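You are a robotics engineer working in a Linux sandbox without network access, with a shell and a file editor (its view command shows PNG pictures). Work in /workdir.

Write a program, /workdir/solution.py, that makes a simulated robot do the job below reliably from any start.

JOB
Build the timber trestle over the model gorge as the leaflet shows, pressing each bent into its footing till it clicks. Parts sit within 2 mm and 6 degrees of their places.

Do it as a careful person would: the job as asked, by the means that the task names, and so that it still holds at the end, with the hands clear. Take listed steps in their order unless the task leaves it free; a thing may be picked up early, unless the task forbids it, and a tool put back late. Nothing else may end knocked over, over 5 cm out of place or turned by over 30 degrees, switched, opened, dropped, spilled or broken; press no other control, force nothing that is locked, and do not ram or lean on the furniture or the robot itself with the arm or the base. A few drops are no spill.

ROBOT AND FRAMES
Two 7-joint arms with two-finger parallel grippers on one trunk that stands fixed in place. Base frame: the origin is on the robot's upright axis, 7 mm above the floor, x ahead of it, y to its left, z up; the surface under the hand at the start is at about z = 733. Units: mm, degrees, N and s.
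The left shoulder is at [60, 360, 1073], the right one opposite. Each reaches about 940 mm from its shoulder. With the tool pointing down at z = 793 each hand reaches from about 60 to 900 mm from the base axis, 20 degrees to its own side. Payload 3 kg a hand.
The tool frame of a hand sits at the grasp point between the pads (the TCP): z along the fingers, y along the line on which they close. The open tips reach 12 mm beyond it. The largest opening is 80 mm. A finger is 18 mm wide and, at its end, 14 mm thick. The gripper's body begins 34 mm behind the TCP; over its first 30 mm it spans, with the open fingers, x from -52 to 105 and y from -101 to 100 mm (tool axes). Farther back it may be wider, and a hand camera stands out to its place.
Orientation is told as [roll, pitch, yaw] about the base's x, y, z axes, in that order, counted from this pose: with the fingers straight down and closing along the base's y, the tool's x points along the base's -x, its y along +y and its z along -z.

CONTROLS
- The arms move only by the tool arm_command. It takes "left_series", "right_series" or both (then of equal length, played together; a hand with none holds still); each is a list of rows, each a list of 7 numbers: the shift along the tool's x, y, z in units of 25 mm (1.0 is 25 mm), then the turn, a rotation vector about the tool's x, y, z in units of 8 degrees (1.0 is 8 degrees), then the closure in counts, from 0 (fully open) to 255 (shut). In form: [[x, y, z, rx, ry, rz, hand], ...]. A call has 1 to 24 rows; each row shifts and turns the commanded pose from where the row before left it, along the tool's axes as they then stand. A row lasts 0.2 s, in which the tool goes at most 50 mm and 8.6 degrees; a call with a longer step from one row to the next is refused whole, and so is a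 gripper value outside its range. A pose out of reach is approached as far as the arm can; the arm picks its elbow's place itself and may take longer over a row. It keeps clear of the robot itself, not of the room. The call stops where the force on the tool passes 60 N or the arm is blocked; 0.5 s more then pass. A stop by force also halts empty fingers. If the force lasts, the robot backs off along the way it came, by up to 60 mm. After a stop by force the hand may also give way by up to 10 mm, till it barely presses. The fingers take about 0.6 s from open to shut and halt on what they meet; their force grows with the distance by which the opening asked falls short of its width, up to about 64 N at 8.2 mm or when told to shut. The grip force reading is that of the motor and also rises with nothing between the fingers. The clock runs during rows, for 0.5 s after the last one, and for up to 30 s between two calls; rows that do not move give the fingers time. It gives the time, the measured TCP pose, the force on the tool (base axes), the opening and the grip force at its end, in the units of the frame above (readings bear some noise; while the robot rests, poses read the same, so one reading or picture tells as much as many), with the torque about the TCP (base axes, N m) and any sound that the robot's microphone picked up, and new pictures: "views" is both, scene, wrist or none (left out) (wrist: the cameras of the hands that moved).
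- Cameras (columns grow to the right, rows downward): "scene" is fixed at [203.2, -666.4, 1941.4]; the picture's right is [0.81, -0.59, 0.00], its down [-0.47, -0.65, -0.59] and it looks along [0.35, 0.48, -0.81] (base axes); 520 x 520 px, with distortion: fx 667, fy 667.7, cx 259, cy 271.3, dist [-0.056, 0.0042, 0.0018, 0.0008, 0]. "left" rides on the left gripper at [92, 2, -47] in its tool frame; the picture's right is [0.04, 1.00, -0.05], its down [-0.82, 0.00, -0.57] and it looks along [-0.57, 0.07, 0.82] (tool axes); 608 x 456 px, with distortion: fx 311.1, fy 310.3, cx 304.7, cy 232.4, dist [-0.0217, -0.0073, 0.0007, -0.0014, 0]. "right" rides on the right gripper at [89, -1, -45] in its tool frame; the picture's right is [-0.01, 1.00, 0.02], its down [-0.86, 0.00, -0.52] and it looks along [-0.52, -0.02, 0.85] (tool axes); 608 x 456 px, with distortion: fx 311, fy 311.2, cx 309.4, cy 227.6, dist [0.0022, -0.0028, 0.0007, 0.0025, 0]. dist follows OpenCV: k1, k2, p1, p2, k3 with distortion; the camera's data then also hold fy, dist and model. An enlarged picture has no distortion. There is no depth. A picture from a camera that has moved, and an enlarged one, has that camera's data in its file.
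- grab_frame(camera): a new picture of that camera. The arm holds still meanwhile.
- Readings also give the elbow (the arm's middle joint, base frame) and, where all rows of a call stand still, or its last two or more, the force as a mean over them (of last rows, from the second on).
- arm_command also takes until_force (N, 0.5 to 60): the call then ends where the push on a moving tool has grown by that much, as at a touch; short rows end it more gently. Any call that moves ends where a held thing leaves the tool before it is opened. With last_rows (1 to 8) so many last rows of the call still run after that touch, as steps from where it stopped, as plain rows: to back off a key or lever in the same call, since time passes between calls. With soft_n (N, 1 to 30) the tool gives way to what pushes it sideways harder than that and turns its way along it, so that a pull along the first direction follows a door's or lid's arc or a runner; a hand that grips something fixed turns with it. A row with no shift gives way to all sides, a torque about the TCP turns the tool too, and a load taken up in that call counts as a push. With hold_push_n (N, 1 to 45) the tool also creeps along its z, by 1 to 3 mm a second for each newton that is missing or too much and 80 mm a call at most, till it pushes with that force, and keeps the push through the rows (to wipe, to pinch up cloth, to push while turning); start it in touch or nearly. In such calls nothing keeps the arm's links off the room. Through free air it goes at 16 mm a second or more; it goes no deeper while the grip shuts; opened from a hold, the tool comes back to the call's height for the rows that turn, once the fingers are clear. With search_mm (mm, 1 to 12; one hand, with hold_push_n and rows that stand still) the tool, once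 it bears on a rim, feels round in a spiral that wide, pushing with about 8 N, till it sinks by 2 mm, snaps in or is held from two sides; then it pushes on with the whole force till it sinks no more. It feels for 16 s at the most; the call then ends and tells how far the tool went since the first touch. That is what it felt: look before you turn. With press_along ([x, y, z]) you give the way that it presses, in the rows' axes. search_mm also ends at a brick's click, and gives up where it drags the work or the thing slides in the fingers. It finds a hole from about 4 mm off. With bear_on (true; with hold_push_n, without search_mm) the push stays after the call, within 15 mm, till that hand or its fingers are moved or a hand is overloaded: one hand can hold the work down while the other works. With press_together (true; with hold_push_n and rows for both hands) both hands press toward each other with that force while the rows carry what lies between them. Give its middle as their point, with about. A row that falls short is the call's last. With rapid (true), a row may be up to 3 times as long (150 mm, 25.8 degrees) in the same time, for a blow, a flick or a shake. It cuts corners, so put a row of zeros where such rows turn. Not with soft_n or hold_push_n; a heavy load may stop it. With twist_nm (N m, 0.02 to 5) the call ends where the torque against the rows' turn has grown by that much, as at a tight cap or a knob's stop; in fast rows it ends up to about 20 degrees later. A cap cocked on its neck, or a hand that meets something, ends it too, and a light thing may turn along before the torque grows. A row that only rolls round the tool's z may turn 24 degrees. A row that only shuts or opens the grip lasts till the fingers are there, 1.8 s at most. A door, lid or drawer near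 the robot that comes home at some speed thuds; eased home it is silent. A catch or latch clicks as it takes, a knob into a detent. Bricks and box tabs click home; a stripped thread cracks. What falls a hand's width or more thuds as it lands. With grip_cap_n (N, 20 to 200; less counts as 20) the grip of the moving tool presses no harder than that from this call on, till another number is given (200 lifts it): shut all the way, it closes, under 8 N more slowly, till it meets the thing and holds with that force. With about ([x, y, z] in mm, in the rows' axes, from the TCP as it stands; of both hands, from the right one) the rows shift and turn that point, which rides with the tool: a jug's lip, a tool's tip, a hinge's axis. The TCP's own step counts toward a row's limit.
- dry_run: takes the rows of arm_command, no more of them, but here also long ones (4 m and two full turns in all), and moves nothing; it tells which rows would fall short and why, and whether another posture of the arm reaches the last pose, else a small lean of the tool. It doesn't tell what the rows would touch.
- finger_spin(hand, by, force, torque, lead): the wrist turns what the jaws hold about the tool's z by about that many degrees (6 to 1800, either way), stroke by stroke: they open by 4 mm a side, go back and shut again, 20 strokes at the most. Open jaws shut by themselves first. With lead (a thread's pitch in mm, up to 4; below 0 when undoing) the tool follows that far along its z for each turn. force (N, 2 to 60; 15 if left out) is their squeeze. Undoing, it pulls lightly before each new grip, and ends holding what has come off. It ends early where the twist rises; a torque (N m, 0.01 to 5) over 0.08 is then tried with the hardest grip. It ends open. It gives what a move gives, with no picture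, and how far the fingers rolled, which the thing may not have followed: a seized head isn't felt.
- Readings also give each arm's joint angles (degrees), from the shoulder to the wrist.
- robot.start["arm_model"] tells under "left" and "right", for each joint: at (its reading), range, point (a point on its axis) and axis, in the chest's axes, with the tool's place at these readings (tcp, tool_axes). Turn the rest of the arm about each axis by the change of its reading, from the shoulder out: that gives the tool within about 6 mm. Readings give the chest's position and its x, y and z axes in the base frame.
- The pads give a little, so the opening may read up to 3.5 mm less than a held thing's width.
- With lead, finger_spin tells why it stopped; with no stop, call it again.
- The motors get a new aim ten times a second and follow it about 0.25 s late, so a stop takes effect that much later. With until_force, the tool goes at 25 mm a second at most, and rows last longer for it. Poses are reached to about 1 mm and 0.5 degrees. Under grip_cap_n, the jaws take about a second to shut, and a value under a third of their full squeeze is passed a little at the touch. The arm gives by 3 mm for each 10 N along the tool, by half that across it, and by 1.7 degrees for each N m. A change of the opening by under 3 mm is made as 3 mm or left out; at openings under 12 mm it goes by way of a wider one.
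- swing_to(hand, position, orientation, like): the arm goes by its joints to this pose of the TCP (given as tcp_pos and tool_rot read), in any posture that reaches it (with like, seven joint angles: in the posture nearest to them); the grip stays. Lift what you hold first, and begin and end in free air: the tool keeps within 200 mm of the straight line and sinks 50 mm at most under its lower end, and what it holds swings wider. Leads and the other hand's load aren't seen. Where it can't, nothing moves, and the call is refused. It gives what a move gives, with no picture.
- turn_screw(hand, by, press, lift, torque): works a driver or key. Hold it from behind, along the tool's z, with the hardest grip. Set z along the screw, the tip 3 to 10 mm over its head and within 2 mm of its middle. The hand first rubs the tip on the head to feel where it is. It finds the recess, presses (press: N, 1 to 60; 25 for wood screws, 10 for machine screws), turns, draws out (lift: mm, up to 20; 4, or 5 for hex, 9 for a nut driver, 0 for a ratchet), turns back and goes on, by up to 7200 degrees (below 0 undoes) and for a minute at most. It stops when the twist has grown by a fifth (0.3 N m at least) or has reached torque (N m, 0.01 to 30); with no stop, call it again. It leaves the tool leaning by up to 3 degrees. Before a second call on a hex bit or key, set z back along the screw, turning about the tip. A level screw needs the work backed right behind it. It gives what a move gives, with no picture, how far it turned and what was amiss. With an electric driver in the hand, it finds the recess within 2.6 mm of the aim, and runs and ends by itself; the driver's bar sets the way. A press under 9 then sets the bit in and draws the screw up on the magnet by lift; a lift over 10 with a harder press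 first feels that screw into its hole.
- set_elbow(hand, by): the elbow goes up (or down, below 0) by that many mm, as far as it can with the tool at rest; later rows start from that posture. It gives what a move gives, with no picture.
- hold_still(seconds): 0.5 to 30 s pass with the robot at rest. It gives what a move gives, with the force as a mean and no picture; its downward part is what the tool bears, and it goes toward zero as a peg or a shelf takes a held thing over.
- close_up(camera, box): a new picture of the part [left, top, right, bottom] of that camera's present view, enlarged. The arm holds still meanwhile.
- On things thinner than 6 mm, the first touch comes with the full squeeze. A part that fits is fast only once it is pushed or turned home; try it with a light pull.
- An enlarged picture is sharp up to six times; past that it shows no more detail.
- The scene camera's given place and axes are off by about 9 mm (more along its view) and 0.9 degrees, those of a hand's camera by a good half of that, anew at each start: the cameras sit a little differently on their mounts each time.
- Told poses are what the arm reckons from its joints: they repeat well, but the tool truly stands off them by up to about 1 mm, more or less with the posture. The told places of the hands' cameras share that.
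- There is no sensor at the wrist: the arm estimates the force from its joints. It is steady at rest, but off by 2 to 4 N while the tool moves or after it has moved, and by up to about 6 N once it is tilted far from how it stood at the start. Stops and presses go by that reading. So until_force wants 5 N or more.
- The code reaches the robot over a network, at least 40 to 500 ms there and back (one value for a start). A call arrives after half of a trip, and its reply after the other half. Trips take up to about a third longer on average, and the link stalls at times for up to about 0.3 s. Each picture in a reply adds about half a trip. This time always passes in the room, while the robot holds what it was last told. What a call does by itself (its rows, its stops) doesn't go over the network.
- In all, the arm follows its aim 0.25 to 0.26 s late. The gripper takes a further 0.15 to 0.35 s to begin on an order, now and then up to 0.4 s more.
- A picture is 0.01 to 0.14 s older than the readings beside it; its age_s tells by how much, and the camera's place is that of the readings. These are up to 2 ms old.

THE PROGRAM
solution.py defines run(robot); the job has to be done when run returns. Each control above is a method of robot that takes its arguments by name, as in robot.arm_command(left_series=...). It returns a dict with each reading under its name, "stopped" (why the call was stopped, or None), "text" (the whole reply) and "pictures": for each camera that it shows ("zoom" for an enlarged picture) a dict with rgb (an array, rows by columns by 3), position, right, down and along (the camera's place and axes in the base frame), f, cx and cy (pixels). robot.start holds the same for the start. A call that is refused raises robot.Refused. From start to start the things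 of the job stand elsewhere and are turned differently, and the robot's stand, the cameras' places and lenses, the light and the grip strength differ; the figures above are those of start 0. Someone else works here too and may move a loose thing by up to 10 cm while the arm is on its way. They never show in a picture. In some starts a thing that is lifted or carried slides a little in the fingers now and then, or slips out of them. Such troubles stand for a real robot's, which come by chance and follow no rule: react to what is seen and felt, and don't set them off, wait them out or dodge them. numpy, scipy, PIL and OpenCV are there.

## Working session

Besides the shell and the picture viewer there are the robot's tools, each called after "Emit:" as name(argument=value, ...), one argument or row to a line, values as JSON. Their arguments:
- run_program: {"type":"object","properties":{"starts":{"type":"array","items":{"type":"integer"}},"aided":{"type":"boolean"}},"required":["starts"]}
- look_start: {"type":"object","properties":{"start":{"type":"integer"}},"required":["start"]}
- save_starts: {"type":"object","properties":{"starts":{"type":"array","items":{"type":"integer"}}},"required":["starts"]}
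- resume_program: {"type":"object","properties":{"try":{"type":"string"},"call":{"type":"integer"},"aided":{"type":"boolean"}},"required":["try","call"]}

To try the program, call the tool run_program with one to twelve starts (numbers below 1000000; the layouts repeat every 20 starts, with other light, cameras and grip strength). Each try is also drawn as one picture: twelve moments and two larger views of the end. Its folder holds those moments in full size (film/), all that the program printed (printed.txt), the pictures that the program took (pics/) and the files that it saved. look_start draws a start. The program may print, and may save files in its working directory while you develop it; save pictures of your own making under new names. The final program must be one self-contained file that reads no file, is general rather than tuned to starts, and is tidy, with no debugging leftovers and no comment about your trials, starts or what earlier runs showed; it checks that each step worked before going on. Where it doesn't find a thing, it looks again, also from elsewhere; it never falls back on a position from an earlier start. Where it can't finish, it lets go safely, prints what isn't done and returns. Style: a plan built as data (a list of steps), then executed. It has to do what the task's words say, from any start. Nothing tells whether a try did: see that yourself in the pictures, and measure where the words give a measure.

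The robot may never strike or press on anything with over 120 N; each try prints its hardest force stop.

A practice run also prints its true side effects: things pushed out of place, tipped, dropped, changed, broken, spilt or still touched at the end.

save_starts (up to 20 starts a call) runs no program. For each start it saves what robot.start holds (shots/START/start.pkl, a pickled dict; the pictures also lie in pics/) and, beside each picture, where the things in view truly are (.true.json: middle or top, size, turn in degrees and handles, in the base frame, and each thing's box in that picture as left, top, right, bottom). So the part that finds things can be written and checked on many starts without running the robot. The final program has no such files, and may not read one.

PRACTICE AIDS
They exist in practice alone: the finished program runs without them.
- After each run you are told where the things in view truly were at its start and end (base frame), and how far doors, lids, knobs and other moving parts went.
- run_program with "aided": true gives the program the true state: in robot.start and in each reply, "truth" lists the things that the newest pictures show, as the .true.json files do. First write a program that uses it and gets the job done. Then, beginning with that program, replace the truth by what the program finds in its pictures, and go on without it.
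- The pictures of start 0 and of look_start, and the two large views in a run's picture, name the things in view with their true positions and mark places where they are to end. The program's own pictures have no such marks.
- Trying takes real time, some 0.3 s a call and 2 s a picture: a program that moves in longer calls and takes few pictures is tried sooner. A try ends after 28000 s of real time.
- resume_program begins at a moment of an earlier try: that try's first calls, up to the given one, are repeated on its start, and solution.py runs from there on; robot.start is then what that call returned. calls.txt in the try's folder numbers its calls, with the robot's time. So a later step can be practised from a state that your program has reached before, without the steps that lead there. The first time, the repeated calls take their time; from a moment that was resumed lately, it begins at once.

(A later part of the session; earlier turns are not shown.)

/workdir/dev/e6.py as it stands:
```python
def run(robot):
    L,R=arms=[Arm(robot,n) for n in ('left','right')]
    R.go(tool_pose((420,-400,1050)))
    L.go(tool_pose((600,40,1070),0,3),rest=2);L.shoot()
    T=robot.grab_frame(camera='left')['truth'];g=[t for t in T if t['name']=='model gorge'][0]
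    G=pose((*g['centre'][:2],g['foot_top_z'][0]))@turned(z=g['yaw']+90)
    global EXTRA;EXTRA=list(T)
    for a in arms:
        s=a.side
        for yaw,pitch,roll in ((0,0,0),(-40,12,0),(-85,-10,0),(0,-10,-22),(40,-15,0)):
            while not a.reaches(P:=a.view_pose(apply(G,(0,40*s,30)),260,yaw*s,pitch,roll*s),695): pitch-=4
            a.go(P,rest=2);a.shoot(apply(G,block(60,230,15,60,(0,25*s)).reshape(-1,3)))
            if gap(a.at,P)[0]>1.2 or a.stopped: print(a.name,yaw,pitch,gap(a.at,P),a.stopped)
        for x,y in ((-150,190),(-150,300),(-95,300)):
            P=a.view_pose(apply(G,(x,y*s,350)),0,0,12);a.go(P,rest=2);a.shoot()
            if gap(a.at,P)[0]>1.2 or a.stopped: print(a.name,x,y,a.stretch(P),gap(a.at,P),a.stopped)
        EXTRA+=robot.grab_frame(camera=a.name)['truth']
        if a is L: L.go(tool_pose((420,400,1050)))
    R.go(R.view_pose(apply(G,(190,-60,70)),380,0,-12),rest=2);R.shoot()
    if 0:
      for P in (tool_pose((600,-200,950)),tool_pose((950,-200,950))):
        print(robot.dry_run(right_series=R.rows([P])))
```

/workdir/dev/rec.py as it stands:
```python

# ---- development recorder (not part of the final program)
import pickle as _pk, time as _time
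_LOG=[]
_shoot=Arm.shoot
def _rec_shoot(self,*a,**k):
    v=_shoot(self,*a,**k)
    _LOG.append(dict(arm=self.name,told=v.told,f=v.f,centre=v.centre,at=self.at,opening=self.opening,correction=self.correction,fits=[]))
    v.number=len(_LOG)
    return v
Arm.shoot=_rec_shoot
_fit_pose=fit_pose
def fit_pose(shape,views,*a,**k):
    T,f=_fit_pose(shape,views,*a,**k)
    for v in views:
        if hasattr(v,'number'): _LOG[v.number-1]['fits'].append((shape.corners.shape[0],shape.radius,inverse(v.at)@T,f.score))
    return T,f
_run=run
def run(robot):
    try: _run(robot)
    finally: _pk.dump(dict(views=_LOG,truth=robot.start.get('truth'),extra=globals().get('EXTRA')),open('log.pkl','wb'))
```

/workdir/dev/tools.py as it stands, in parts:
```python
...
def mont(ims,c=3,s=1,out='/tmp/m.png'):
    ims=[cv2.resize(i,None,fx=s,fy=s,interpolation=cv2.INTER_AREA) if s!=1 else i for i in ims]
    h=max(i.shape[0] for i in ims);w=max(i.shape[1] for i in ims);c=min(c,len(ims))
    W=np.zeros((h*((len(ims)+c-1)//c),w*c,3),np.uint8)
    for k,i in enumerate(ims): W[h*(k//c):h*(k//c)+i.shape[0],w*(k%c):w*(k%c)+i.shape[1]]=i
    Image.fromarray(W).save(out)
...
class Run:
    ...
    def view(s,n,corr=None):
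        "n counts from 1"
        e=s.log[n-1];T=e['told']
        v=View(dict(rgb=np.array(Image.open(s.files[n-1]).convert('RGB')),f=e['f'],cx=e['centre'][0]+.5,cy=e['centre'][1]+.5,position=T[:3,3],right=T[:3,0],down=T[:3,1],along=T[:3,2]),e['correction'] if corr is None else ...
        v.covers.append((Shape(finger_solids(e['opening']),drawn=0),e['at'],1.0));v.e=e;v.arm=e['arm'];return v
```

Emit:
run_program(
  starts=[56,44],
  aided=true,
)

```text
start 56: the program ran to its end; ended at 63 s after 43 calls; force stops 0; side effects: none; picture: runs/009_start56/film.png
truly, at the start (base frame, mm): stone abutment middle [845.0, -53.0, 767.0], turned 28.0 degrees; fire barrel platform middle [560.0, -223.0, 754.0], turned -127.0 degrees; stone abutment middle [877.0, -423.0, 753.0], turned 174.0 degrees; fire barrel platform middle [524.0, -258.0, 754.0], turned -81.0 degrees; stringer span middle [617.0, -362.0, 764.0], turned -95.0 degrees; stringer span middle [674.0, -367.0, 764.0], turned -95.0 degrees; stringer span middle [731.0, -371.0, 764.0], turned -95.0 degrees; bridge track middle [665.0, -122.0, 771.0], turned -95.0 degrees; short trestle bent middle [695.0, 147.0, 779.0], turned 87.0 degrees; medium trestle bent middle [801.0, 83.0, 789.0], turned 85.0 degrees; tall trestle bent middle [690.0, 85.0, 796.0], turned 86.0 degrees; medium trestle bent middle [794.0, 130.0, 789.0], turned 86.0 degrees; short trestle bent middle [687.0, 115.0, 779.0], turned 85.0 degrees; model gorge middle [748.0, -129.0, 793.0], turned -95.0 degrees; contact cleaner can middle [743.0, 373.0, 810.0], turned -114.0 degrees; trestle board middle [726.0, -127.0, 755.0], turned -95.0 degrees
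truly, at the end (base frame, mm): stone abutment middle [845.0, -53.0, 767.0], turned 28.0 degrees; fire barrel platform middle [560.0, -223.0, 754.0], turned -127.0 degrees; stone abutment middle [877.0, -423.0, 753.0], turned 174.0 degrees; stringer span middle [617.0, -362.0, 764.0], turned -95.0 degrees; stringer span middle [674.0, -367.0, 764.0], turned -95.0 degrees; stringer span middle [731.0, -371.0, 764.0], turned -95.0 degrees; bridge track middle [665.0, -122.0, 771.0], turned -95.0 degrees; short trestle bent middle [695.0, 147.0, 779.0], turned 87.0 degrees; medium trestle bent middle [801.0, 83.0, 789.0], turned 85.0 degrees; tall trestle bent middle [690.0, 85.0, 796.0], turned 86.0 degrees; medium trestle bent middle [794.0, 130.0, 789.0], turned 86.0 degrees; short trestle bent middle [687.0, 115.0, 779.0], turned 85.0 degrees; model gorge middle [748.0, -129.0, 793.0], turned -95.0 degrees; trestle board middle [726.0, -127.0, 755.0], turned -95.0 degrees; trestle leaflet middle [994.0, -90.0, 868.0], turned -93.0 degrees; contact cleaner can middle [743.0, 373.0, 810.0], turned -114.0 degrees
uld fall short': 'row 1 (row 1: the arm is stretched; short by 109.0 mm and 6.0 degrees; no clear posture reaches the last pose from here)', 'truth': [{'name': 'stone abutment', 'centre': [845.0, -53.0, 767.0], 'size': [20.0, 42.0, 18.0], 'yaw': 28.0, 'tilt': 0, 'foot_top_z': [758.0, 776.0]}, {'name': 'fire barrel platform', 'centre': [560.0, -223.0, 754.0], 'size': [18.0, 18.0, 19.0], 'yaw': -127.0, 'tilt': 0, 'foot_top_z': [744.0, 763.0]}, {'name': 'stone abutment', 'centre': [877.0, -423.0, 753.0], 'size': [20.0, 42.0, 18.0], 'yaw': 174.0, 'tilt': 0, 'foot_top_z': [744.0, 762.0]}, {'name': 'fire barrel platform', 'centre': [524.0, -258.0, 754.0], 'size': [18.0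, 18.0, 19.0], 'yaw': -81.0, 'tilt': 0, 'foot_top_z': [744.0, 763.0]}, {'name': 'stringer span', 'centre': [617.0, -362.0, 764.0], 'size': [98.0, 26.0, 12.0], 'yaw': -95.0, 'tilt': 0, 'foot_top_z': [758.0, 770.0]}, {'name': 'stringer span', 'centre': [674.0, -367.0, 764.0], 'size': [98.0, 26.0, 12.0], 'yaw': -95.0, 'tilt': 0, 'foot_top_z': [758.0, 770.0]}, {'name': 'stringer span', 'centre': [731.0, -371.0, 764.0], 'size': [98.0, 26.0, 12.0], 'yaw': -95.0, 'tilt': 0, 'foot_top_z': [758.0, 770.0]}, {'name': 'bridge track', 'centre': [665.0, -122.0, 771.0], 'size': [296.0, 33.0, 8.0], 'yaw': -95.0, 'tilt': 0, 'foot_top_z': [766.0, 775.0]}, {'name': 'short trestle bent', 'centre': [695.0, 147.0, 779.0], 'size': [8.0, 40.0, 41.0], 'yaw': 87.0, 'tilt': 0, 'foot_top_z': [758.0, 799.0]}, {'name': 'medium trestle bent', 'centre': [801.0, 83.0, 789.0], 'size': [8.0, 75.0, 60.0], 'yaw': 85.0, 'tilt': 0, 'foot_top_z': [758.0, 819.0]}, {'name': 'tall trestle bent', 'centre': [690.0, 85.0, 796.0], 'size': [8.0, 56.0, 74.0], 'yaw': 86.0, 'tilt': 0, 'foot_top_z': [758.0, 833.0]}, {'name': 'medium trestle bent', 'centre': [794.0, 130.0, 789.0], 'size': [8.0, 75.0, 60.0], 'yaw': 86.0, 'tilt': 0, 'foot_top_z': [758.0, 819.0]}, {'name': 'short trestle bent', 'centre': [687.0, 115.0, 779.0], 'size': [8.0, 40.0, 41.0], 'yaw': 85.0, 'tilt': 0, 'foot_top_z': [758.0, 799.0]}, {'name': 'model gorge', 'centre': [748.0, -129.0, 793.0], 'size': [298.0, 83.0, 69.0], 'yaw': -95.0, 'tilt': 0, 'foot_top_z': [758.0, 828.0]}, {'name': 'trestle board', 'centre': [726.0, -127.0, 755.0], 'size': [635.0, 258.0, 22.0], 'yaw': -95.0, 'tilt': 0, 'foot_top_z': [744.0, 766.0]}, {'name': 'trestle leaflet', 'centre': [994.0, -90.0, 868.0], 'size': [390.0, 179.0, 247.0], 'yaw': -93.0, 'tilt': 0, 'foot_top_z': [744.0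, 991.0]}], 'pictures': {}}

start 44: the program ran to its end; ended at 50 s after 43 calls; force stops 0; side effects: none; picture: runs/009_start44/film.png
truly, at the start (base frame, mm): stone abutment middle [734.0, -268.0, 763.0], turned 29.0 degrees; fire barrel platform middle [582.0, 272.0, 748.0], turned 159.0 degrees; stone abutment middle [783.0, -246.0, 750.0], turned 26.0 degrees; fire barrel platform middle [527.0, 14.0, 763.0], turned 137.0 degrees; stringer span middle [537.0, -302.0, 760.0], turned -94.0 degrees; stringer span middle [593.0, -306.0, 760.0], turned -94.0 degrees; stringer span middle [648.0, -310.0, 760.0], turned -94.0 degrees; bridge track middle [581.0, -69.0, 766.0], turned -94.0 degrees; short trestle bent middle [604.0, 220.0, 774.0], turned 90.0 degrees; medium trestle bent middle [710.0, 148.0, 783.0], turned 86.0 degrees; tall trestle bent middle [585.0, 98.0, 790.0], turned 94.0 degrees; medium trestle bent middle [709.0, 182.0, 783.0], turned 90.0 degrees; short trestle bent middle [600.0, 161.0, 774.0], turned 86.0 degrees; contact cleaner can middle [711.0, 393.0, 806.0], turned -139.0 degrees; model gorge middle [662.0, -75.0, 788.0], turned -94.0 degrees; rail cleaner bottle middle [867.0, 371.0, 816.0], turned -38.0 degrees
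truly, at the end (base frame, mm): stone abutment middle [734.0, -268.0, 763.0], turned 29.0 degrees; fire barrel platform middle [582.0, 272.0, 748.0], turned 159.0 degrees; stone abutment middle [783.0, -246.0, 750.0], turned 26.0 degrees; fire barrel platform middle [527.0, 14.0, 763.0], turned 137.0 degrees; stringer span middle [537.0, -302.0, 760.0], turned -94.0 degrees; stringer span middle [593.0, -306.0, 760.0], turned -94.0 degrees; stringer span middle [648.0, -310.0, 760.0], turned -94.0 degrees; bridge track middle [581.0, -69.0, 766.0], turned -94.0 degrees; short trestle bent middle [604.0, 220.0, 774.0], turned 90.0 degrees; medium trestle bent middle [710.0, 148.0, 783.0], turned 86.0 degrees; tall trestle bent middle [585.0, 98.0, 790.0], turned 94.0 degrees; medium trestle bent middle [709.0, 182.0, 783.0], turned 90.0 degrees; short trestle bent middle [600.0, 161.0, 774.0], turned 86.0 degrees; model gorge middle [662.0, -75.0, 788.0], turned -94.0 degrees; trestle board middle [641.0, -73.0, 751.0], turned -94.0 degrees; trestle leaflet middle [922.0, -97.0, 869.0], turned -93.0 degrees
 would fall short': 'row 1 (row 1: the arm is stretched; short by 113.0 mm and 4.0 degrees; no clear posture reaches the last pose from here)', 'truth': [{'name': 'stone abutment', 'centre': [734.0, -268.0, 763.0], 'size': [19.0, 40.0, 17.0], 'yaw': 29.0, 'tilt': 0, 'foot_top_z': [754.0, 771.0]}, {'name': 'fire barrel platform', 'centre': [582.0, 272.0, 748.0], 'size': [17.0, 17.0, 18.0], 'yaw': 159.0, 'tilt': 104, 'foot_top_z': [737.0, 758.0]}, {'name': 'stone abutment', 'centre': [783.0, -246.0, 750.0], 'size': [19.0, 40.0, 17.0], 'yaw': 26.0, 'tilt': 90, 'foot_top_z': [740.0, 760.0]}, {'name': 'fire barrel platform', 'centre': [527.0, 14.0, 763.0], 'size': [17.0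, 17.0, 18.0], 'yaw': 137.0, 'tilt': 0, 'foot_top_z': [754.0, 772.0]}, {'name': 'stringer span', 'centre': [537.0, -302.0, 760.0], 'size': [95.0, 25.0, 11.0], 'yaw': -94.0, 'tilt': 0, 'foot_top_z': [754.0, 765.0]}, {'name': 'stringer span', 'centre': [593.0, -306.0, 760.0], 'size': [95.0, 25.0, 11.0], 'yaw': -94.0, 'tilt': 0, 'foot_top_z': [754.0, 765.0]}, {'name': 'stringer span', 'centre': [648.0, -310.0, 760.0], 'size': [95.0, 25.0, 11.0], 'yaw': -94.0, 'tilt': 0, 'foot_top_z': [754.0, 765.0]}, {'name': 'bridge track', 'centre': [581.0, -69.0, 766.0], 'size': [288.0, 32.0, 8.0], 'yaw': -94.0, 'tilt': 0, 'foot_top_z': [762.0, 770.0]}, {'name': 'short trestle bent', 'centre': [604.0, 220.0, 774.0], 'size': [8.0, 38.0, 39.0], 'yaw': 90.0, 'tilt': 0, 'foot_top_z': [754.0, 793.0]}, {'name': 'medium trestle bent', 'centre': [710.0, 148.0, 783.0], 'size': [8.0, 73.0, 59.0], 'yaw': 86.0, 'tilt': 0, 'foot_top_z': [754.0, 813.0]}, {'name': 'tall trestle bent', 'centre': [585.0, 98.0, 790.0], 'size': [8.0, 54.0, 72.0], 'yaw': 94.0, 'tilt': 0, 'foot_top_z': [754.0, 826.0]}, {'name': 'medium trestle bent', 'centre': [709.0, 182.0, 783.0], 'size': [8.0, 73.0, 59.0], 'yaw': 90.0, 'tilt': 0, 'foot_top_z': [754.0, 813.0]}, {'name': 'short trestle bent', 'centre': [600.0, 161.0, 774.0], 'size': [8.0, 38.0, 39.0], 'yaw': 86.0, 'tilt': 0, 'foot_top_z': [754.0, 793.0]}, {'name': 'model gorge', 'centre': [662.0, -75.0, 788.0], 'size': [289.0, 81.0, 67.0], 'yaw': -94.0, 'tilt': 0, 'foot_top_z': [754.0, 821.0]}, {'name': 'trestle board', 'centre': [641.0, -73.0, 751.0], 'size': [616.0, 250.0, 21.0], 'yaw': -94.0, 'tilt': 0, 'foot_top_z': [740.0, 762.0]}, {'name': 'trestle leaflet', 'centre': [922.0, -97.0, 869.0], 'size': [406.0, 186.0, 256.0], 'yaw': -93.0, 'tilt': 0, 'foot_top_z': [740.0,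 997.0]}], 'pictures': {}}
```

```bash
cd /workdir; ls runs/*start56/pics | tr '\n' ' '; cat src/[1-4]*.py dev/e6.py dev/rec.py > solution.py; df -h . | tail -1
```

```text
000_left.json 000_left.png 000_right.json 000_right.png 000_scene.json 000_scene.png 003_zoom.json 003_zoom.png 004_left.json 004_left.png 007_zoom.json 007_zoom.png 009_zoom.json 009_zoom.png 012_zoom.json 012_zoom.png 014_zoom.json 014_zoom.png 017_zoom.json 017_zoom.png 019_zoom.json 019_zoom.png 022_zoom.json 022_zoom.png 024_zoom.json 024_zoom.png 025_left.json 025_left.png 029_zoom.json 029_zoom.png 032_zoom.json 032_zoom.png 034_zoom.json 034_zoom.png 037_zoom.json 037_zoom.png 039_zoom.json 039_zoom.png 042_zoom.json 042_zoom.png 044_zoom.json 044_zoom.png 046_zoom.json 046_zoom.png 047_right.json 047_right.png 050_zoom.json 050_zoom.png /dev/vda        252G  1.7G   80G   3% /
```

```bash
cd /workdir; cut -c1-330 runs/009_start56/printed.txt; cut -c1-200 runs/009_start44/printed.txt
cat > dev/t5.py <<'EOF'
exec(open('/workdir/dev/tools.py').read())
r=Run(int(sys.argv[1]));mont([r.view(int(n)).rgb for n in sys.argv[4:]],int(sys.argv[2]),float(sys.argv[3]))
EOF
python3 dev/t5.py 44 4 .6 1 2 3 4 5 6 7 9 15 16 17 18
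```

```text
right 0 0 (np.float64(1.2854683669823808), np.float64(0.025315136023168948)) None
{'stopped': None, 'text': 'every row is in reach', 'every row is in reach': '', 'truth': [{'name': 'stone abutment', 'centre': [845.0, -53.0, 767.0], 'size': [20.0, 42.0, 18.0], 'yaw': 28.0, 'tilt': 0, 'foot_top_z': [758.0, 776.0]}, {'name': 'fire barrel platform', 'centre': [560.0, -223.0, 754.0], 'size': [18.0, 18.0, 19.0], 'y
{'stopped': None, 'text': 'right hand would fall short: row 1 (row 1: the arm is stretched; short by 109.0 mm and 6.0 degrees; no clear posture reaches the last pose from here)', 'right hand would fall short': 'row 1 (row 1: the arm is stretched; short by 109.0 mm and 6.0 degrees; no clear posture reaches the last pose from here
{'stopped': None, 'text': 'every row is in reach', 'every row is in reach': '', 'truth': [{'name': 'stone abutment', 'centre': [734.0, -268.0, 763.0], 'size': [19.0, 40.0, 17.0], 'yaw': 29.0, 'tilt': 
{'stopped': None, 'text': 'right hand would fall short: row 1 (row 1: the arm is stretched; short by 113.0 mm and 4.0 degrees; no clear posture reaches the last pose from here)', 'right hand would fal
```

View /tmp/m.png

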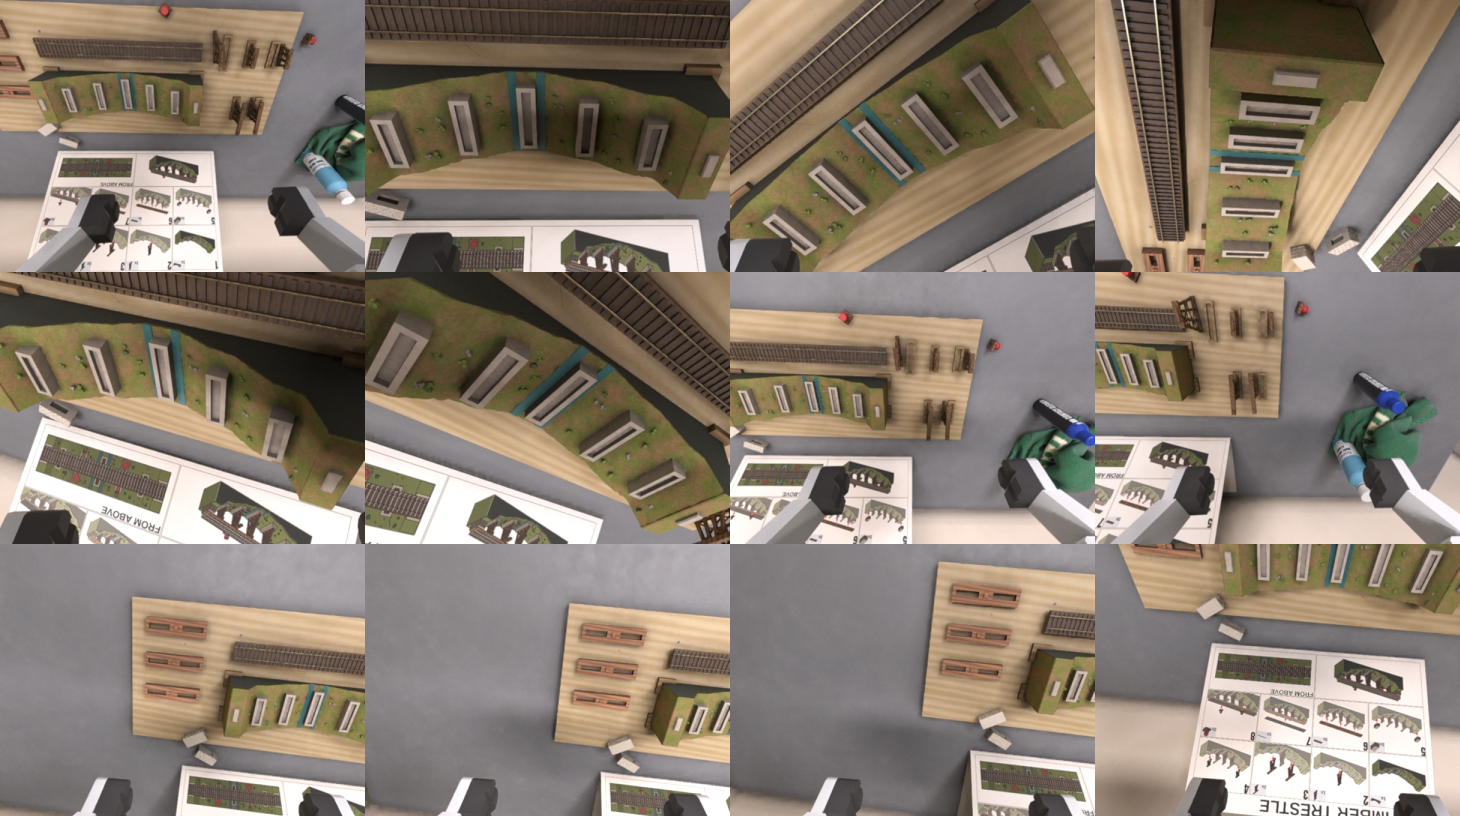

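```bash
cd /workdir; sed -i 's/((-150,190),(-150,300),(-95,300))/((-170,110),(-160,290),(-90,250))/; s/tool_pose((600,40,1070),0,3)/tool_pose((590,0,1070),0,3)/' dev/e6.py; cat src/[1-4]*.py dev/e6.py dev/rec.py > solution.py
```

```text
(no output)
```

Emit:
run_program(
  starts=[40,41,42,43,45,46,47,48,49],
  aided=true,
)

```text
start 40: the program ran to its end; ended at 58 s after 41 calls; force stops 0; side effects: none; picture: runs/010_start40/film.png
truly, at the start (base frame, mm): stone abutment middle [792.0, -232.0, 755.0], turned -142.0 degrees; fire barrel platform middle [490.0, -77.0, 742.0], turned -86.0 degrees; stone abutment middle [872.0, -281.0, 742.0], turned -152.0 degrees; fire barrel platform middle [536.0, -210.0, 742.0], turned -104.0 degrees; stringer span middle [631.0, -226.0, 752.0], turned -84.0 degrees; stringer span middle [685.0, -220.0, 752.0], turned -84.0 degrees; stringer span middle [738.0, -215.0, 752.0], turned -84.0 degrees; bridge track middle [635.0, 5.0, 758.0], turned -84.0 degrees; short trestle bent middle [598.0, 295.0, 765.0], turned 85.0 degrees; medium trestle bent middle [712.0, 247.0, 775.0], turned 93.0 degrees; tall trestle bent middle [621.0, 201.0, 781.0], turned 93.0 degrees; medium trestle bent middle [713.0, 301.0, 775.0], turned 83.0 degrees; short trestle bent middle [615.0, 228.0, 765.0], turned 96.0 degrees; model gorge middle [713.0, 12.0, 779.0], turned -84.0 degrees; trestle board middle [692.0, 10.0, 743.0], turned -84.0 degrees; trestle leaflet middle [942.0, -10.0, 858.0], turned -86.0 degrees
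truly, at the end (base frame, mm): stone abutment middle [792.0, -232.0, 755.0], turned -142.0 degrees; fire barrel platform middle [490.0, -77.0, 742.0], turned -86.0 degrees; stone abutment middle [872.0, -281.0, 742.0], turned -152.0 degrees; fire barrel platform middle [536.0, -210.0, 742.0], turned -104.0 degrees; stringer span middle [631.0, -226.0, 752.0], turned -84.0 degrees; stringer span middle [685.0, -220.0, 752.0], turned -84.0 degrees; stringer span middle [738.0, -215.0, 752.0], turned -84.0 degrees; bridge track middle [635.0, 5.0, 758.0], turned -84.0 degrees; short trestle bent middle [598.0, 295.0, 765.0], turned 85.0 degrees; medium trestle bent middle [712.0, 247.0, 775.0], turned 93.0 degrees; tall trestle bent middle [621.0, 201.0, 781.0], turned 93.0 degrees; medium trestle bent middle [713.0, 301.0, 775.0], turned 83.0 degrees; short trestle bent middle [615.0, 228.0, 765.0], turned 96.0 degrees; model gorge middle [713.0, 12.0, 779.0], turned -84.0 degrees; trestle board middle [692.0, 10.0, 743.0], turned -84.0 degrees; trestle leaflet middle [942.0, -10.0, 858.0], turned -86.0 degrees
right -160 290 590.8066737346619 (np.float64(1.315766629200369), np.float64(0.1391102689288647)) None

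start 41: the program ran to its end; ended at 51 s after 41 calls; force stops 0; side effects: none; picture: runs/010_start41/film.png
truly, at the start (base frame, mm): stone abutment middle [809.0, -165.0, 758.0], turned -51.0 degrees; fire barrel platform middle [543.0, -233.0, 745.0], turned 103.0 degrees; stone abutment middle [773.0, -325.0, 758.0], turned -164.0 degrees; fire barrel platform middle [566.0, 64.0, 759.0], turned 85.0 degrees; stringer span middle [601.0, -282.0, 755.0], turned -90.0 degrees; stringer span middle [659.0, -281.0, 755.0], turned -90.0 degrees; stringer span middle [716.0, -281.0, 755.0], turned -90.0 degrees; bridge track middle [627.0, -38.0, 762.0], turned -90.0 degrees; short trestle bent middle [608.0, 226.0, 770.0], turned 87.0 degrees; medium trestle bent middle [761.0, 180.0, 780.0], turned 93.0 degrees; tall trestle bent middle [612.0, 176.0, 787.0], turned 85.0 degrees; medium trestle bent middle [742.0, 232.0, 780.0], turned 90.0 degrees; short trestle bent middle [628.0, 200.0, 770.0], turned -90.0 degrees; model gorge middle [711.0, -38.0, 784.0], turned -90.0 degrees; trestle board middle [689.0, -38.0, 747.0], turned -90.0 degrees; rail cleaner bottle middle [926.0, 252.0, 811.0], turned -93.0 degrees
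truly, at the end (base frame, mm): stone abutment middle [809.0, -165.0, 758.0], turned -51.0 degrees; fire barrel platform middle [543.0, -233.0, 745.0], turned 103.0 degrees; stone abutment middle [773.0, -325.0, 758.0], turned -164.0 degrees; stringer span middle [601.0, -282.0, 755.0], turned -90.0 degrees; stringer span middle [659.0, -281.0, 755.0], turned -90.0 degrees; stringer span middle [716.0, -281.0, 755.0], turned -90.0 degrees; bridge track middle [627.0, -38.0, 762.0], turned -90.0 degrees; short trestle bent middle [608.0, 226.0, 770.0], turned 87.0 degrees; medium trestle bent middle [761.0, 180.0, 780.0], turned 93.0 degrees; tall trestle bent middle [612.0, 176.0, 787.0], turned 85.0 degrees; medium trestle bent middle [742.0, 232.0, 780.0], turned 90.0 degrees; short trestle bent middle [628.0, 200.0, 770.0], turned -90.0 degrees; model gorge middle [711.0, -38.0, 784.0], turned -90.0 degrees; trestle board middle [689.0, -38.0, 747.0], turned -90.0 degrees; trestle leaflet middle [961.0, -58.0, 859.0], turned -86.0 degrees; instant glue bottle middle [811.0, -454.0, 794.0], turned 144.0 degrees

start 42: the program ran to its end; ended at 54 s after 41 calls; force stops 0; side effects: none; picture: runs/010_start42/film.png
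truly, at the start (base frame, mm): stone abutment middle [708.0, -310.0, 765.0], turned -70.0 degrees; fire barrel platform middle [538.0, 122.0, 766.0], turned -153.0 degrees; stone abutment middle [808.0, -241.0, 751.0], turned -136.0 degrees; fire barrel platform middle [497.0, 2.0, 752.0], turned -9.0 degrees; stringer span middle [542.0, -246.0, 762.0], turned -92.0 degrees; stringer span middle [600.0, -249.0, 762.0], turned -92.0 degrees; stringer span middle [657.0, -251.0, 762.0], turned -92.0 degrees; bridge track middle [581.0, -6.0, 769.0], turned -93.0 degrees; short trestle bent middle [595.0, 275.0, 777.0], turned -92.0 degrees; medium trestle bent middle [706.0, 221.0, 786.0], turned 88.0 degrees; tall trestle bent middle [599.0, 166.0, 793.0], turned 104.0 degrees; medium trestle bent middle [690.0, 256.0, 786.0], turned 78.0 degrees; short trestle bent middle [599.0, 246.0, 777.0], turned 87.0 degrees; model gorge middle [663.0, -10.0, 791.0], turned -92.0 degrees; trestle board middle [642.0, -9.0, 753.0], turned -92.0 degrees
truly, at the end (base frame, mm): stone abutment middle [708.0, -310.0, 765.0], turned -70.0 degrees; fire barrel platform middle [538.0, 122.0, 766.0], turned -153.0 degrees; stone abutment middle [808.0, -241.0, 751.0], turned -136.0 degrees; fire barrel platform middle [497.0, 2.0, 752.0], turned -9.0 degrees; stringer span middle [542.0, -246.0, 762.0], turned -92.0 degrees; stringer span middle [600.0, -249.0, 762.0], turned -92.0 degrees; stringer span middle [657.0, -251.0, 762.0], turned -92.0 degrees; bridge track middle [581.0, -6.0, 769.0], turned -93.0 degrees; short trestle bent middle [595.0, 275.0, 777.0], turned -92.0 degrees; medium trestle bent middle [706.0, 221.0, 786.0], turned 88.0 degrees; tall trestle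 bent middle [599.0, 166.0, 793.0], turned 104.0 degrees; medium trestle bent middle [690.0, 256.0, 786.0], turned 78.0 degrees; short trestle bent middle [599.0, 246.0, 777.0], turned 87.0 degrees; model gorge middle [663.0, -10.0, 791.0], turned -92.0 degrees; trestle leaflet middle [913.0, -12.0, 875.0], turned -92.0 degrees; trestle board middle [642.0, -9.0, 753.0], turned -92.0 degrees
left -170 110 560.4381025600493 (np.float64(1.2318362321411465), np.float64(0.13608022658850102)) None
right 0 0 (np.float64(1.3099431081367408), np.float64(0.14515516115302618)) None
right -40 12 (np.float64(1.431633315108157), np.float64(0.1023375758865098)) None
right -170 110 552.5314878354112 (np.float64(1.3003308728213663), np.float64(0.1721710471297312)) None
right -160 290 510.4813863780301 (np.float64(1.2016912674347446), np.float64(0.14498895379021343)) None
right -90 250 581.730458879175 (np.float64(1.2169738728999002), np.float64(0.18349260530760483)) None

start 43: the program ran to its end; ended at 61 s after 41 calls; force stops 0; side effects: none; picture: runs/010_start43/film.png
truly, at the start (base frame, mm): stone abutment middle [735.0, -158.0, 762.0], turned 177.0 degrees; fire barrel platform middle [560.0, 205.0, 762.0], turned 55.0 degrees; stone abutment middle [786.0, -229.0, 749.0], turned 167.0 degrees; fire barrel platform middle [481.0, -263.0, 749.0], turned -34.0 degrees; stringer span middle [545.0, -289.0, 759.0], turned -93.0 degrees; stringer span middle [601.0, -293.0, 759.0], turned -93.0 degrees; stringer span middle [657.0, -296.0, 759.0], turned -93.0 degrees; bridge track middle [586.0, -55.0, 765.0], turned -93.0 degrees; short trestle bent middle [619.0, 205.0, 773.0], turned 82.0 degrees; medium trestle bent middle [715.0, 187.0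, 782.0], turned 99.0 degrees; tall trestle bent middle [593.0, 153.0, 789.0], turned 95.0 degrees; medium trestle bent middle [698.0, 231.0, 782.0], turned 74.0 degrees; short trestle bent middle [603.0, 176.0, 773.0], turned 87.0 degrees; model gorge middle [667.0, -60.0, 787.0], turned -93.0 degrees; trestle board middle [646.0, -59.0, 750.0], turned -93.0 degrees; trestle leaflet middle [899.0, -87.0, 865.0], turned -91.0 degrees
truly, at the end (base frame, mm): stone abutment middle [735.0, -158.0, 762.0], turned 177.0 degrees; fire barrel platform middle [560.0, 205.0, 762.0], turned 55.0 degrees; stone abutment middle [786.0, -229.0, 749.0], turned 167.0 degrees; fire barrel platform middle [481.0, -263.0, 749.0], turned -34.0 degrees; stringer span middle [545.0, -289.0, 759.0], turned -93.0 degrees; stringer span middle [601.0, -293.0, 759.0], turned -93.0 degrees; stringer span middle [657.0, -296.0, 759.0], turned -93.0 degrees; bridge track middle [586.0, -55.0, 765.0], turned -93.0 degrees; short trestle bent middle [619.0, 205.0, 773.0], turned 82.0 degrees; medium trestle bent middle [715.0, 187.0, 782.0], turned 99.0 degrees; tall trestle bent middle [593.0, 153.0, 789.0], turned 95.0 degrees; medium trestle bent middle [698.0, 231.0, 782.0], turned 74.0 degrees; short trestle bent middle [603.0, 176.0, 773.0], turned 87.0 degrees; model gorge middle [667.0, -60.0, 787.0], turned -93.0 degrees; trestle leaflet middle [899.0, -87.0, 865.0], turned -91.0 degrees; trestle board middle [646.0, -59.0, 750.0], turned -93.0 degrees

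start 45: the program ran to its end; ended at 57 s after 41 calls; force stops 0; side effects: none; picture: runs/010_start45/film.png
truly, at the start (base frame, mm): stone abutment middle [704.0, -316.0, 743.0], turned 20.0 degrees; fire barrel platform middle [590.0, 9.0, 757.0], turned 7.0 degrees; stone abutment middle [774.0, -273.0, 757.0], turned 15.0 degrees; fire barrel platform middle [596.0, 131.0, 757.0], turned -120.0 degrees; stringer span middle [586.0, -204.0, 754.0], turned -96.0 degrees; stringer span middle [643.0, -210.0, 754.0], turned -96.0 degrees; stringer span middle [699.0, -217.0, 754.0], turned -96.0 degrees; bridge track middle [640.0, 32.0, 760.0], turned -96.0 degrees; short trestle bent middle [664.0, 282.0, 768.0], turned 97.0 degrees; medium trestle bent middle [785.0, 232.0, 778.0], turned 86.0 degrees; tall trestle bent middle [663.0, 221.0, 785.0], turned 84.0 degrees; medium trestle bent middle [791.0, 277.0, 778.0], turned 77.0 degrees; short trestle bent middle [674.0, 250.0, 768.0], turned 77.0 degrees; model gorge middle [722.0, 23.0, 782.0], turned -96.0 degrees; trestle board middle [700.0, 25.0, 745.0], turned -96.0 degrees; contact cleaner can middle [909.0, -305.0, 799.0], turned -140.0 degrees
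truly, at the end (base frame, mm): stone abutment middle [704.0, -316.0, 743.0], turned 20.0 degrees; fire barrel platform middle [590.0, 9.0, 757.0], turned 7.0 degrees; stone abutment middle [774.0, -273.0, 757.0], turned 15.0 degrees; fire barrel platform middle [596.0, 131.0, 757.0], turned -120.0 degrees; stringer span middle [643.0, -210.0, 754.0], turned -96.0 degrees; stringer span middle [699.0, -217.0, 754.0], turned -96.0 degrees; bridge track middle [640.0, 32.0, 760.0], turned -96.0 degrees; short trestle bent middle [664.0, 282.0, 768.0], turned 97.0 degrees; medium trestle bent middle [785.0, 232.0, 778.0], turned 86.0 degrees; tall trestle bent middle [663.0, 221.0, 785.0], turned 84.0 degrees; medium trestle bent middle [791.0, 277.0, 778.0], turned 77.0 degrees; short trestle bent middle [674.0, 250.0, 768.0], turned 77.0 degrees; model gorge middle [722.0, 23.0, 782.0], turned -96.0 degrees; instant glue bottle middle [551.0, 485.0, 792.0], turned -102.0 degrees; trestle board middle [700.0, 25.0, 745.0], turned -96.0 degrees; trestle leaflet middle [960.0, 8.0, 864.0], turned -90.0 degrees
right 0 0 (np.float64(1.2554364923436674), np.float64(0.021772750438579153)) None

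start 46: the program ran to its end; ended at 67 s after 41 calls; force stops 0; side effects: none; picture: runs/010_start46/film.png
truly, at the start (base frame, mm): stone abutment middle [807.0, -339.0, 745.0], turned 160.0 degrees; fire barrel platform middle [552.0, 127.0, 746.0], turned -176.0 degrees; stone abutment middle [837.0, -250.0, 758.0], turned 161.0 degrees; fire barrel platform middle [561.0, -212.0, 746.0], turned 45.0 degrees; stringer span middle [651.0, -218.0, 755.0], turned -86.0 degrees; stringer span middle [704.0, -214.0, 755.0], turned -86.0 degrees; stringer span middle [758.0, -210.0, 755.0], turned -86.0 degrees; bridge track middle [660.0, 10.0, 761.0], turned -86.0 degrees; short trestle bent middle [620.0, 289.0, 769.0], turned 83.0 degrees; medium trestle bent middle [753.0, 234.0, 778.0], turned 94.0 degrees; tall trestle bent middle [649.0, 190.0, 785.0], turned 94.0 degrees; medium trestle bent middle [747.0, 295.0, 778.0], turned 100.0 degrees; short trestle bent middle [646.0, 231.0, 769.0], turned 94.0 degrees; model gorge middle [738.0, 15.0, 782.0], turned -86.0 degrees; trestle board middle [718.0, 14.0, 747.0], turned -86.0 degrees; instant glue bottle middle [932.0, -342.0, 795.0], turned 180.0 degrees
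truly, at the end (base frame, mm): stone abutment middle [807.0, -339.0, 745.0], turned 160.0 degrees; fire barrel platform middle [552.0, 127.0, 746.0], turned -176.0 degrees; stone abutment middle [837.0, -250.0, 758.0], turned 161.0 degrees; fire barrel platform middle [561.0, -212.0, 746.0], turned 45.0 degrees; stringer span middle [651.0, -218.0, 755.0], turned -86.0 degrees; stringer span middle [704.0, -214.0, 755.0], turned -86.0 degrees; stringer span middle [758.0, -210.0, 755.0], turned -86.0 degrees; bridge track middle [660.0, 10.0, 761.0], turned -86.0 degrees; short trestle bent middle [620.0, 289.0, 769.0], turned 83.0 degrees; medium trestle bent middle [753.0, 234.0, 778.0], turned 94.0 degrees; tall trestle bent middle [649.0, 190.0, 785.0], turned 94.0 degrees; medium trestle bent middle [747.0, 295.0, 778.0], turned 100.0 degrees; short trestle bent middle [646.0, 231.0, 769.0], turned 94.0 degrees; model gorge middle [738.0, 15.0, 782.0], turned -86.0 degrees; trestle board middle [718.0, 14.0, 747.0], turned -86.0 degrees; trestle leaflet middle [995.0, 31.0, 865.0], turned -85.0 degrees
right -85 -10 (np.float64(1.2266119016596577), np.float64(0.20739999795879502)) None
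right -90 250 678.8074237584576 (np.float64(1.4257429002484994), np.float64(0.2494779727621409)) None

start 47: the program ran to its end; ended at 59 s after 41 calls; force stops 0; side effects: none; picture: runs/010_start47/film.png
truly, at the start (base frame, mm): stone abutment middle [845.0, -279.0, 750.0], turned 130.0 degrees; fire barrel platform middle [650.0, 370.0, 751.0], turned -27.0 degrees; stone abutment middle [822.0, -73.0, 763.0], turned 123.0 degrees; fire barrel platform middle [567.0, 151.0, 751.0], turned 152.0 degrees; stringer span middle [657.0, -203.0, 761.0], turned -84.0 degrees; stringer span middle [711.0, -197.0, 761.0], turned -84.0 degrees; stringer span middle [765.0, -191.0, 761.0], turned -84.0 degrees; bridge track middle [658.0, 27.0, 766.0], turned -84.0 degrees; short trestle bent middle [613.0, 268.0, 774.0], turned 111.0 degrees; medium trestle bent middle [721.0, 267.0, 783.0], turned 104.0 degrees; tall trestle bent middle [637.0, 187.0, 790.0], turned 91.0 degrees; medium trestle bent middle [737.0, 302.0, 783.0], turned 96.0 degrees; short trestle bent middle [613.0, 233.0, 774.0], turned 93.0 degrees; rail cleaner bottle middle [732.0, 452.0, 818.0], turned -83.0 degrees; model gorge middle [736.0, 35.0, 788.0], turned -84.0 degrees; trestle board middle [715.0, 33.0, 752.0], turned -84.0 degrees
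truly, at the end (base frame, mm): stone abutment middle [845.0, -279.0, 750.0], turned 130.0 degrees; fire barrel platform middle [650.0, 370.0, 751.0], turned -27.0 degrees; stone abutment middle [822.0, -73.0, 763.0], turned 123.0 degrees; fire barrel platform middle [567.0, 151.0, 751.0], turned 152.0 degrees; stringer span middle [711.0, -197.0, 761.0], turned -84.0 degrees; stringer span middle [765.0, -191.0, 761.0], turned -84.0 degrees; bridge track middle [658.0, 27.0, 766.0], turned -84.0 degrees; short trestle bent middle [613.0, 268.0, 774.0], turned 111.0 degrees; medium trestle bent middle [721.0, 267.0, 783.0], turned 104.0 degrees; tall trestle bent middle [637.0, 187.0, 790.0], turned 91.0 degrees; medium trestle bent middle [737.0, 302.0, 783.0], turned 96.0 degrees; short trestle bent middle [613.0, 233.0, 774.0], turned 93.0 degrees; model gorge middle [736.0, 35.0, 788.0], turned -84.0 degrees; trestle leaflet middle [980.0, 41.0, 867.0], turned -90.0 degrees; trestle board middle [715.0, 33.0, 752.0], turned -84.0 degrees; rail cleaner bottle middle [732.0, 452.0, 818.0], turned -83.0 degrees
left -160 290 555.5096000087547 (np.float64(1.3070858701841745), np.float64(0.10351321042994456)) None

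start 48: the program ran to its end; ended at 56 s after 41 calls; force stops 0; side effects: none; picture: runs/010_start48/film.png
truly, at the start (base frame, mm): stone abutment middle [817.0, -92.0, 756.0], turned 120.0 degrees; fire barrel platform middle [610.0, 225.0, 756.0], turned -142.0 degrees; stone abutment middle [839.0, -292.0, 744.0], turned -19.0 degrees; fire barrel platform middle [512.0, -67.0, 743.0], turned 104.0 degrees; stringer span middle [635.0, -197.0, 753.0], turned -89.0 degrees; stringer span middle [688.0, -196.0, 753.0], turned -89.0 degrees; stringer span middle [742.0, -196.0, 753.0], turned -89.0 degrees; bridge track middle [658.0, 30.0, 759.0], turned -89.0 degrees; short trestle bent middle [654.0, 310.0, 766.0], turned 87.0 degrees; medium trestle bent middle [769.0, 265.0, 776.0], turned -96.0 degrees; tall trestle bent middle [662.0, 193.0, 782.0], turned 103.0 degrees; medium trestle bent middle [772.0, 309.0, 776.0], turned 91.0 degrees; short trestle bent middle [653.0, 274.0, 766.0], turned 78.0 degrees; model gorge middle [736.0, 31.0, 780.0], turned -89.0 degrees; trestle board middle [716.0, 31.0, 745.0], turned -89.0 degrees
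truly, at the end (base frame, mm): stone abutment middle [817.0, -92.0, 756.0], turned 120.0 degrees; fire barrel platform middle [610.0, 225.0, 756.0], turned -142.0 degrees; stone abutment middle [839.0, -292.0, 744.0], turned -19.0 degrees; fire barrel platform middle [512.0, -67.0, 743.0], turned 104.0 degrees; stringer span middle [635.0, -197.0, 753.0], turned -89.0 degrees; stringer span middle [688.0, -196.0, 753.0], turned -89.0 degrees; stringer span middle [742.0, -196.0, 753.0], turned -89.0 degrees; bridge track middle [658.0, 30.0, 759.0], turned -89.0 degrees; short trestle bent middle [654.0, 310.0, 766.0], turned 87.0 degrees; medium trestle bent middle [769.0, 265.0, 776.0], turned -96.0 degrees; tall trestle bent middle [662.0, 193.0, 782.0], turned 103.0 degrees; medium trestle bent middle [772.0, 309.0, 776.0], turned 91.0 degrees; short trestle bent middle [653.0, 274.0, 766.0], turned 78.0 degrees; model gorge middle [736.0, 31.0, 780.0], turned -89.0 degrees; trestle leaflet middle [980.0, 10.0, 858.0], turned -83.0 degrees; trestle board middle [716.0, 31.0, 745.0], turned -89.0 degrees
right -160 290 593.5298694510637 (np.float64(1.2583823203032962), np.float64(0.12239129726190039)) None

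start 49: the program ran to its end; ended at 63 s after 41 calls; force stops 0; side effects: none; picture: runs/010_start49/film.png
truly, at the start (base frame, mm): stone abutment middle [781.0, -195.0, 759.0], turned 23.0 degrees; fire barrel platform middle [520.0, 227.0, 746.0], turned -108.0 degrees; stone abutment middle [822.0, -353.0, 746.0], turned 134.0 degrees; fire barrel platform middle [523.0, -87.0, 746.0], turned -103.0 degrees; stringer span middle [579.0, -299.0, 756.0], turned -91.0 degrees; stringer span middle [635.0, -300.0, 756.0], turned -91.0 degrees; stringer span middle [691.0, -301.0, 756.0], turned -91.0 degrees; bridge track middle [609.0, -63.0, 763.0], turned -91.0 degrees; short trestle bent middle [614.0, 212.0, 770.0], turned 89.0 degrees; medium trestle bent middle [724.0, 162.0, 780.0], turned 89.0 degrees; tall trestle bent middle [626.0, 106.0, 787.0], turned 94.0 degrees; medium trestle bent middle [731.0, 234.0, 780.0], turned 105.0 degrees; short trestle bent middle [613.0, 168.0, 770.0], turned 89.0 degrees; model gorge middle [690.0, -64.0, 784.0], turned -91.0 degrees; trestle board middle [669.0, -64.0, 748.0], turned -91.0 degrees; contact cleaner can middle [870.0, 351.0, 802.0], turned 52.0 degrees
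truly, at the end (base frame, mm): stone abutment middle [781.0, -195.0, 759.0], turned 23.0 degrees; fire barrel platform middle [520.0, 227.0, 746.0], turned -108.0 degrees; stone abutment middle [822.0, -353.0, 746.0], turned 134.0 degrees; fire barrel platform middle [523.0, -87.0, 746.0], turned -103.0 degrees; stringer span middle [635.0, -300.0, 756.0], turned -91.0 degrees; stringer span middle [691.0, -301.0, 756.0], turned -91.0 degrees; bridge track middle [609.0, -63.0, 763.0], turned -91.0 degrees; short trestle bent middle [614.0, 212.0, 770.0], turned 89.0 degrees; medium trestle bent middle [724.0, 162.0, 780.0], turned 89.0 degrees; tall trestle bent middle [626.0, 106.0, 787.0], turned 94.0 degrees; medium trestle bent middle [731.0, 234.0, 780.0], turned 105.0 degrees; short trestle bent middle [613.0, 168.0, 770.0], turned 89.0 degrees; model gorge middle [690.0, -64.0, 784.0], turned -91.0 degrees; trestle board middle [669.0, -64.0, 748.0], turned -91.0 degrees; trestle leaflet middle [939.0, -76.0, 865.0], turned -87.0 degrees
left 40 -15 (np.float64(1.3577442644875863), np.float64(0.21812243146836566)) None
```

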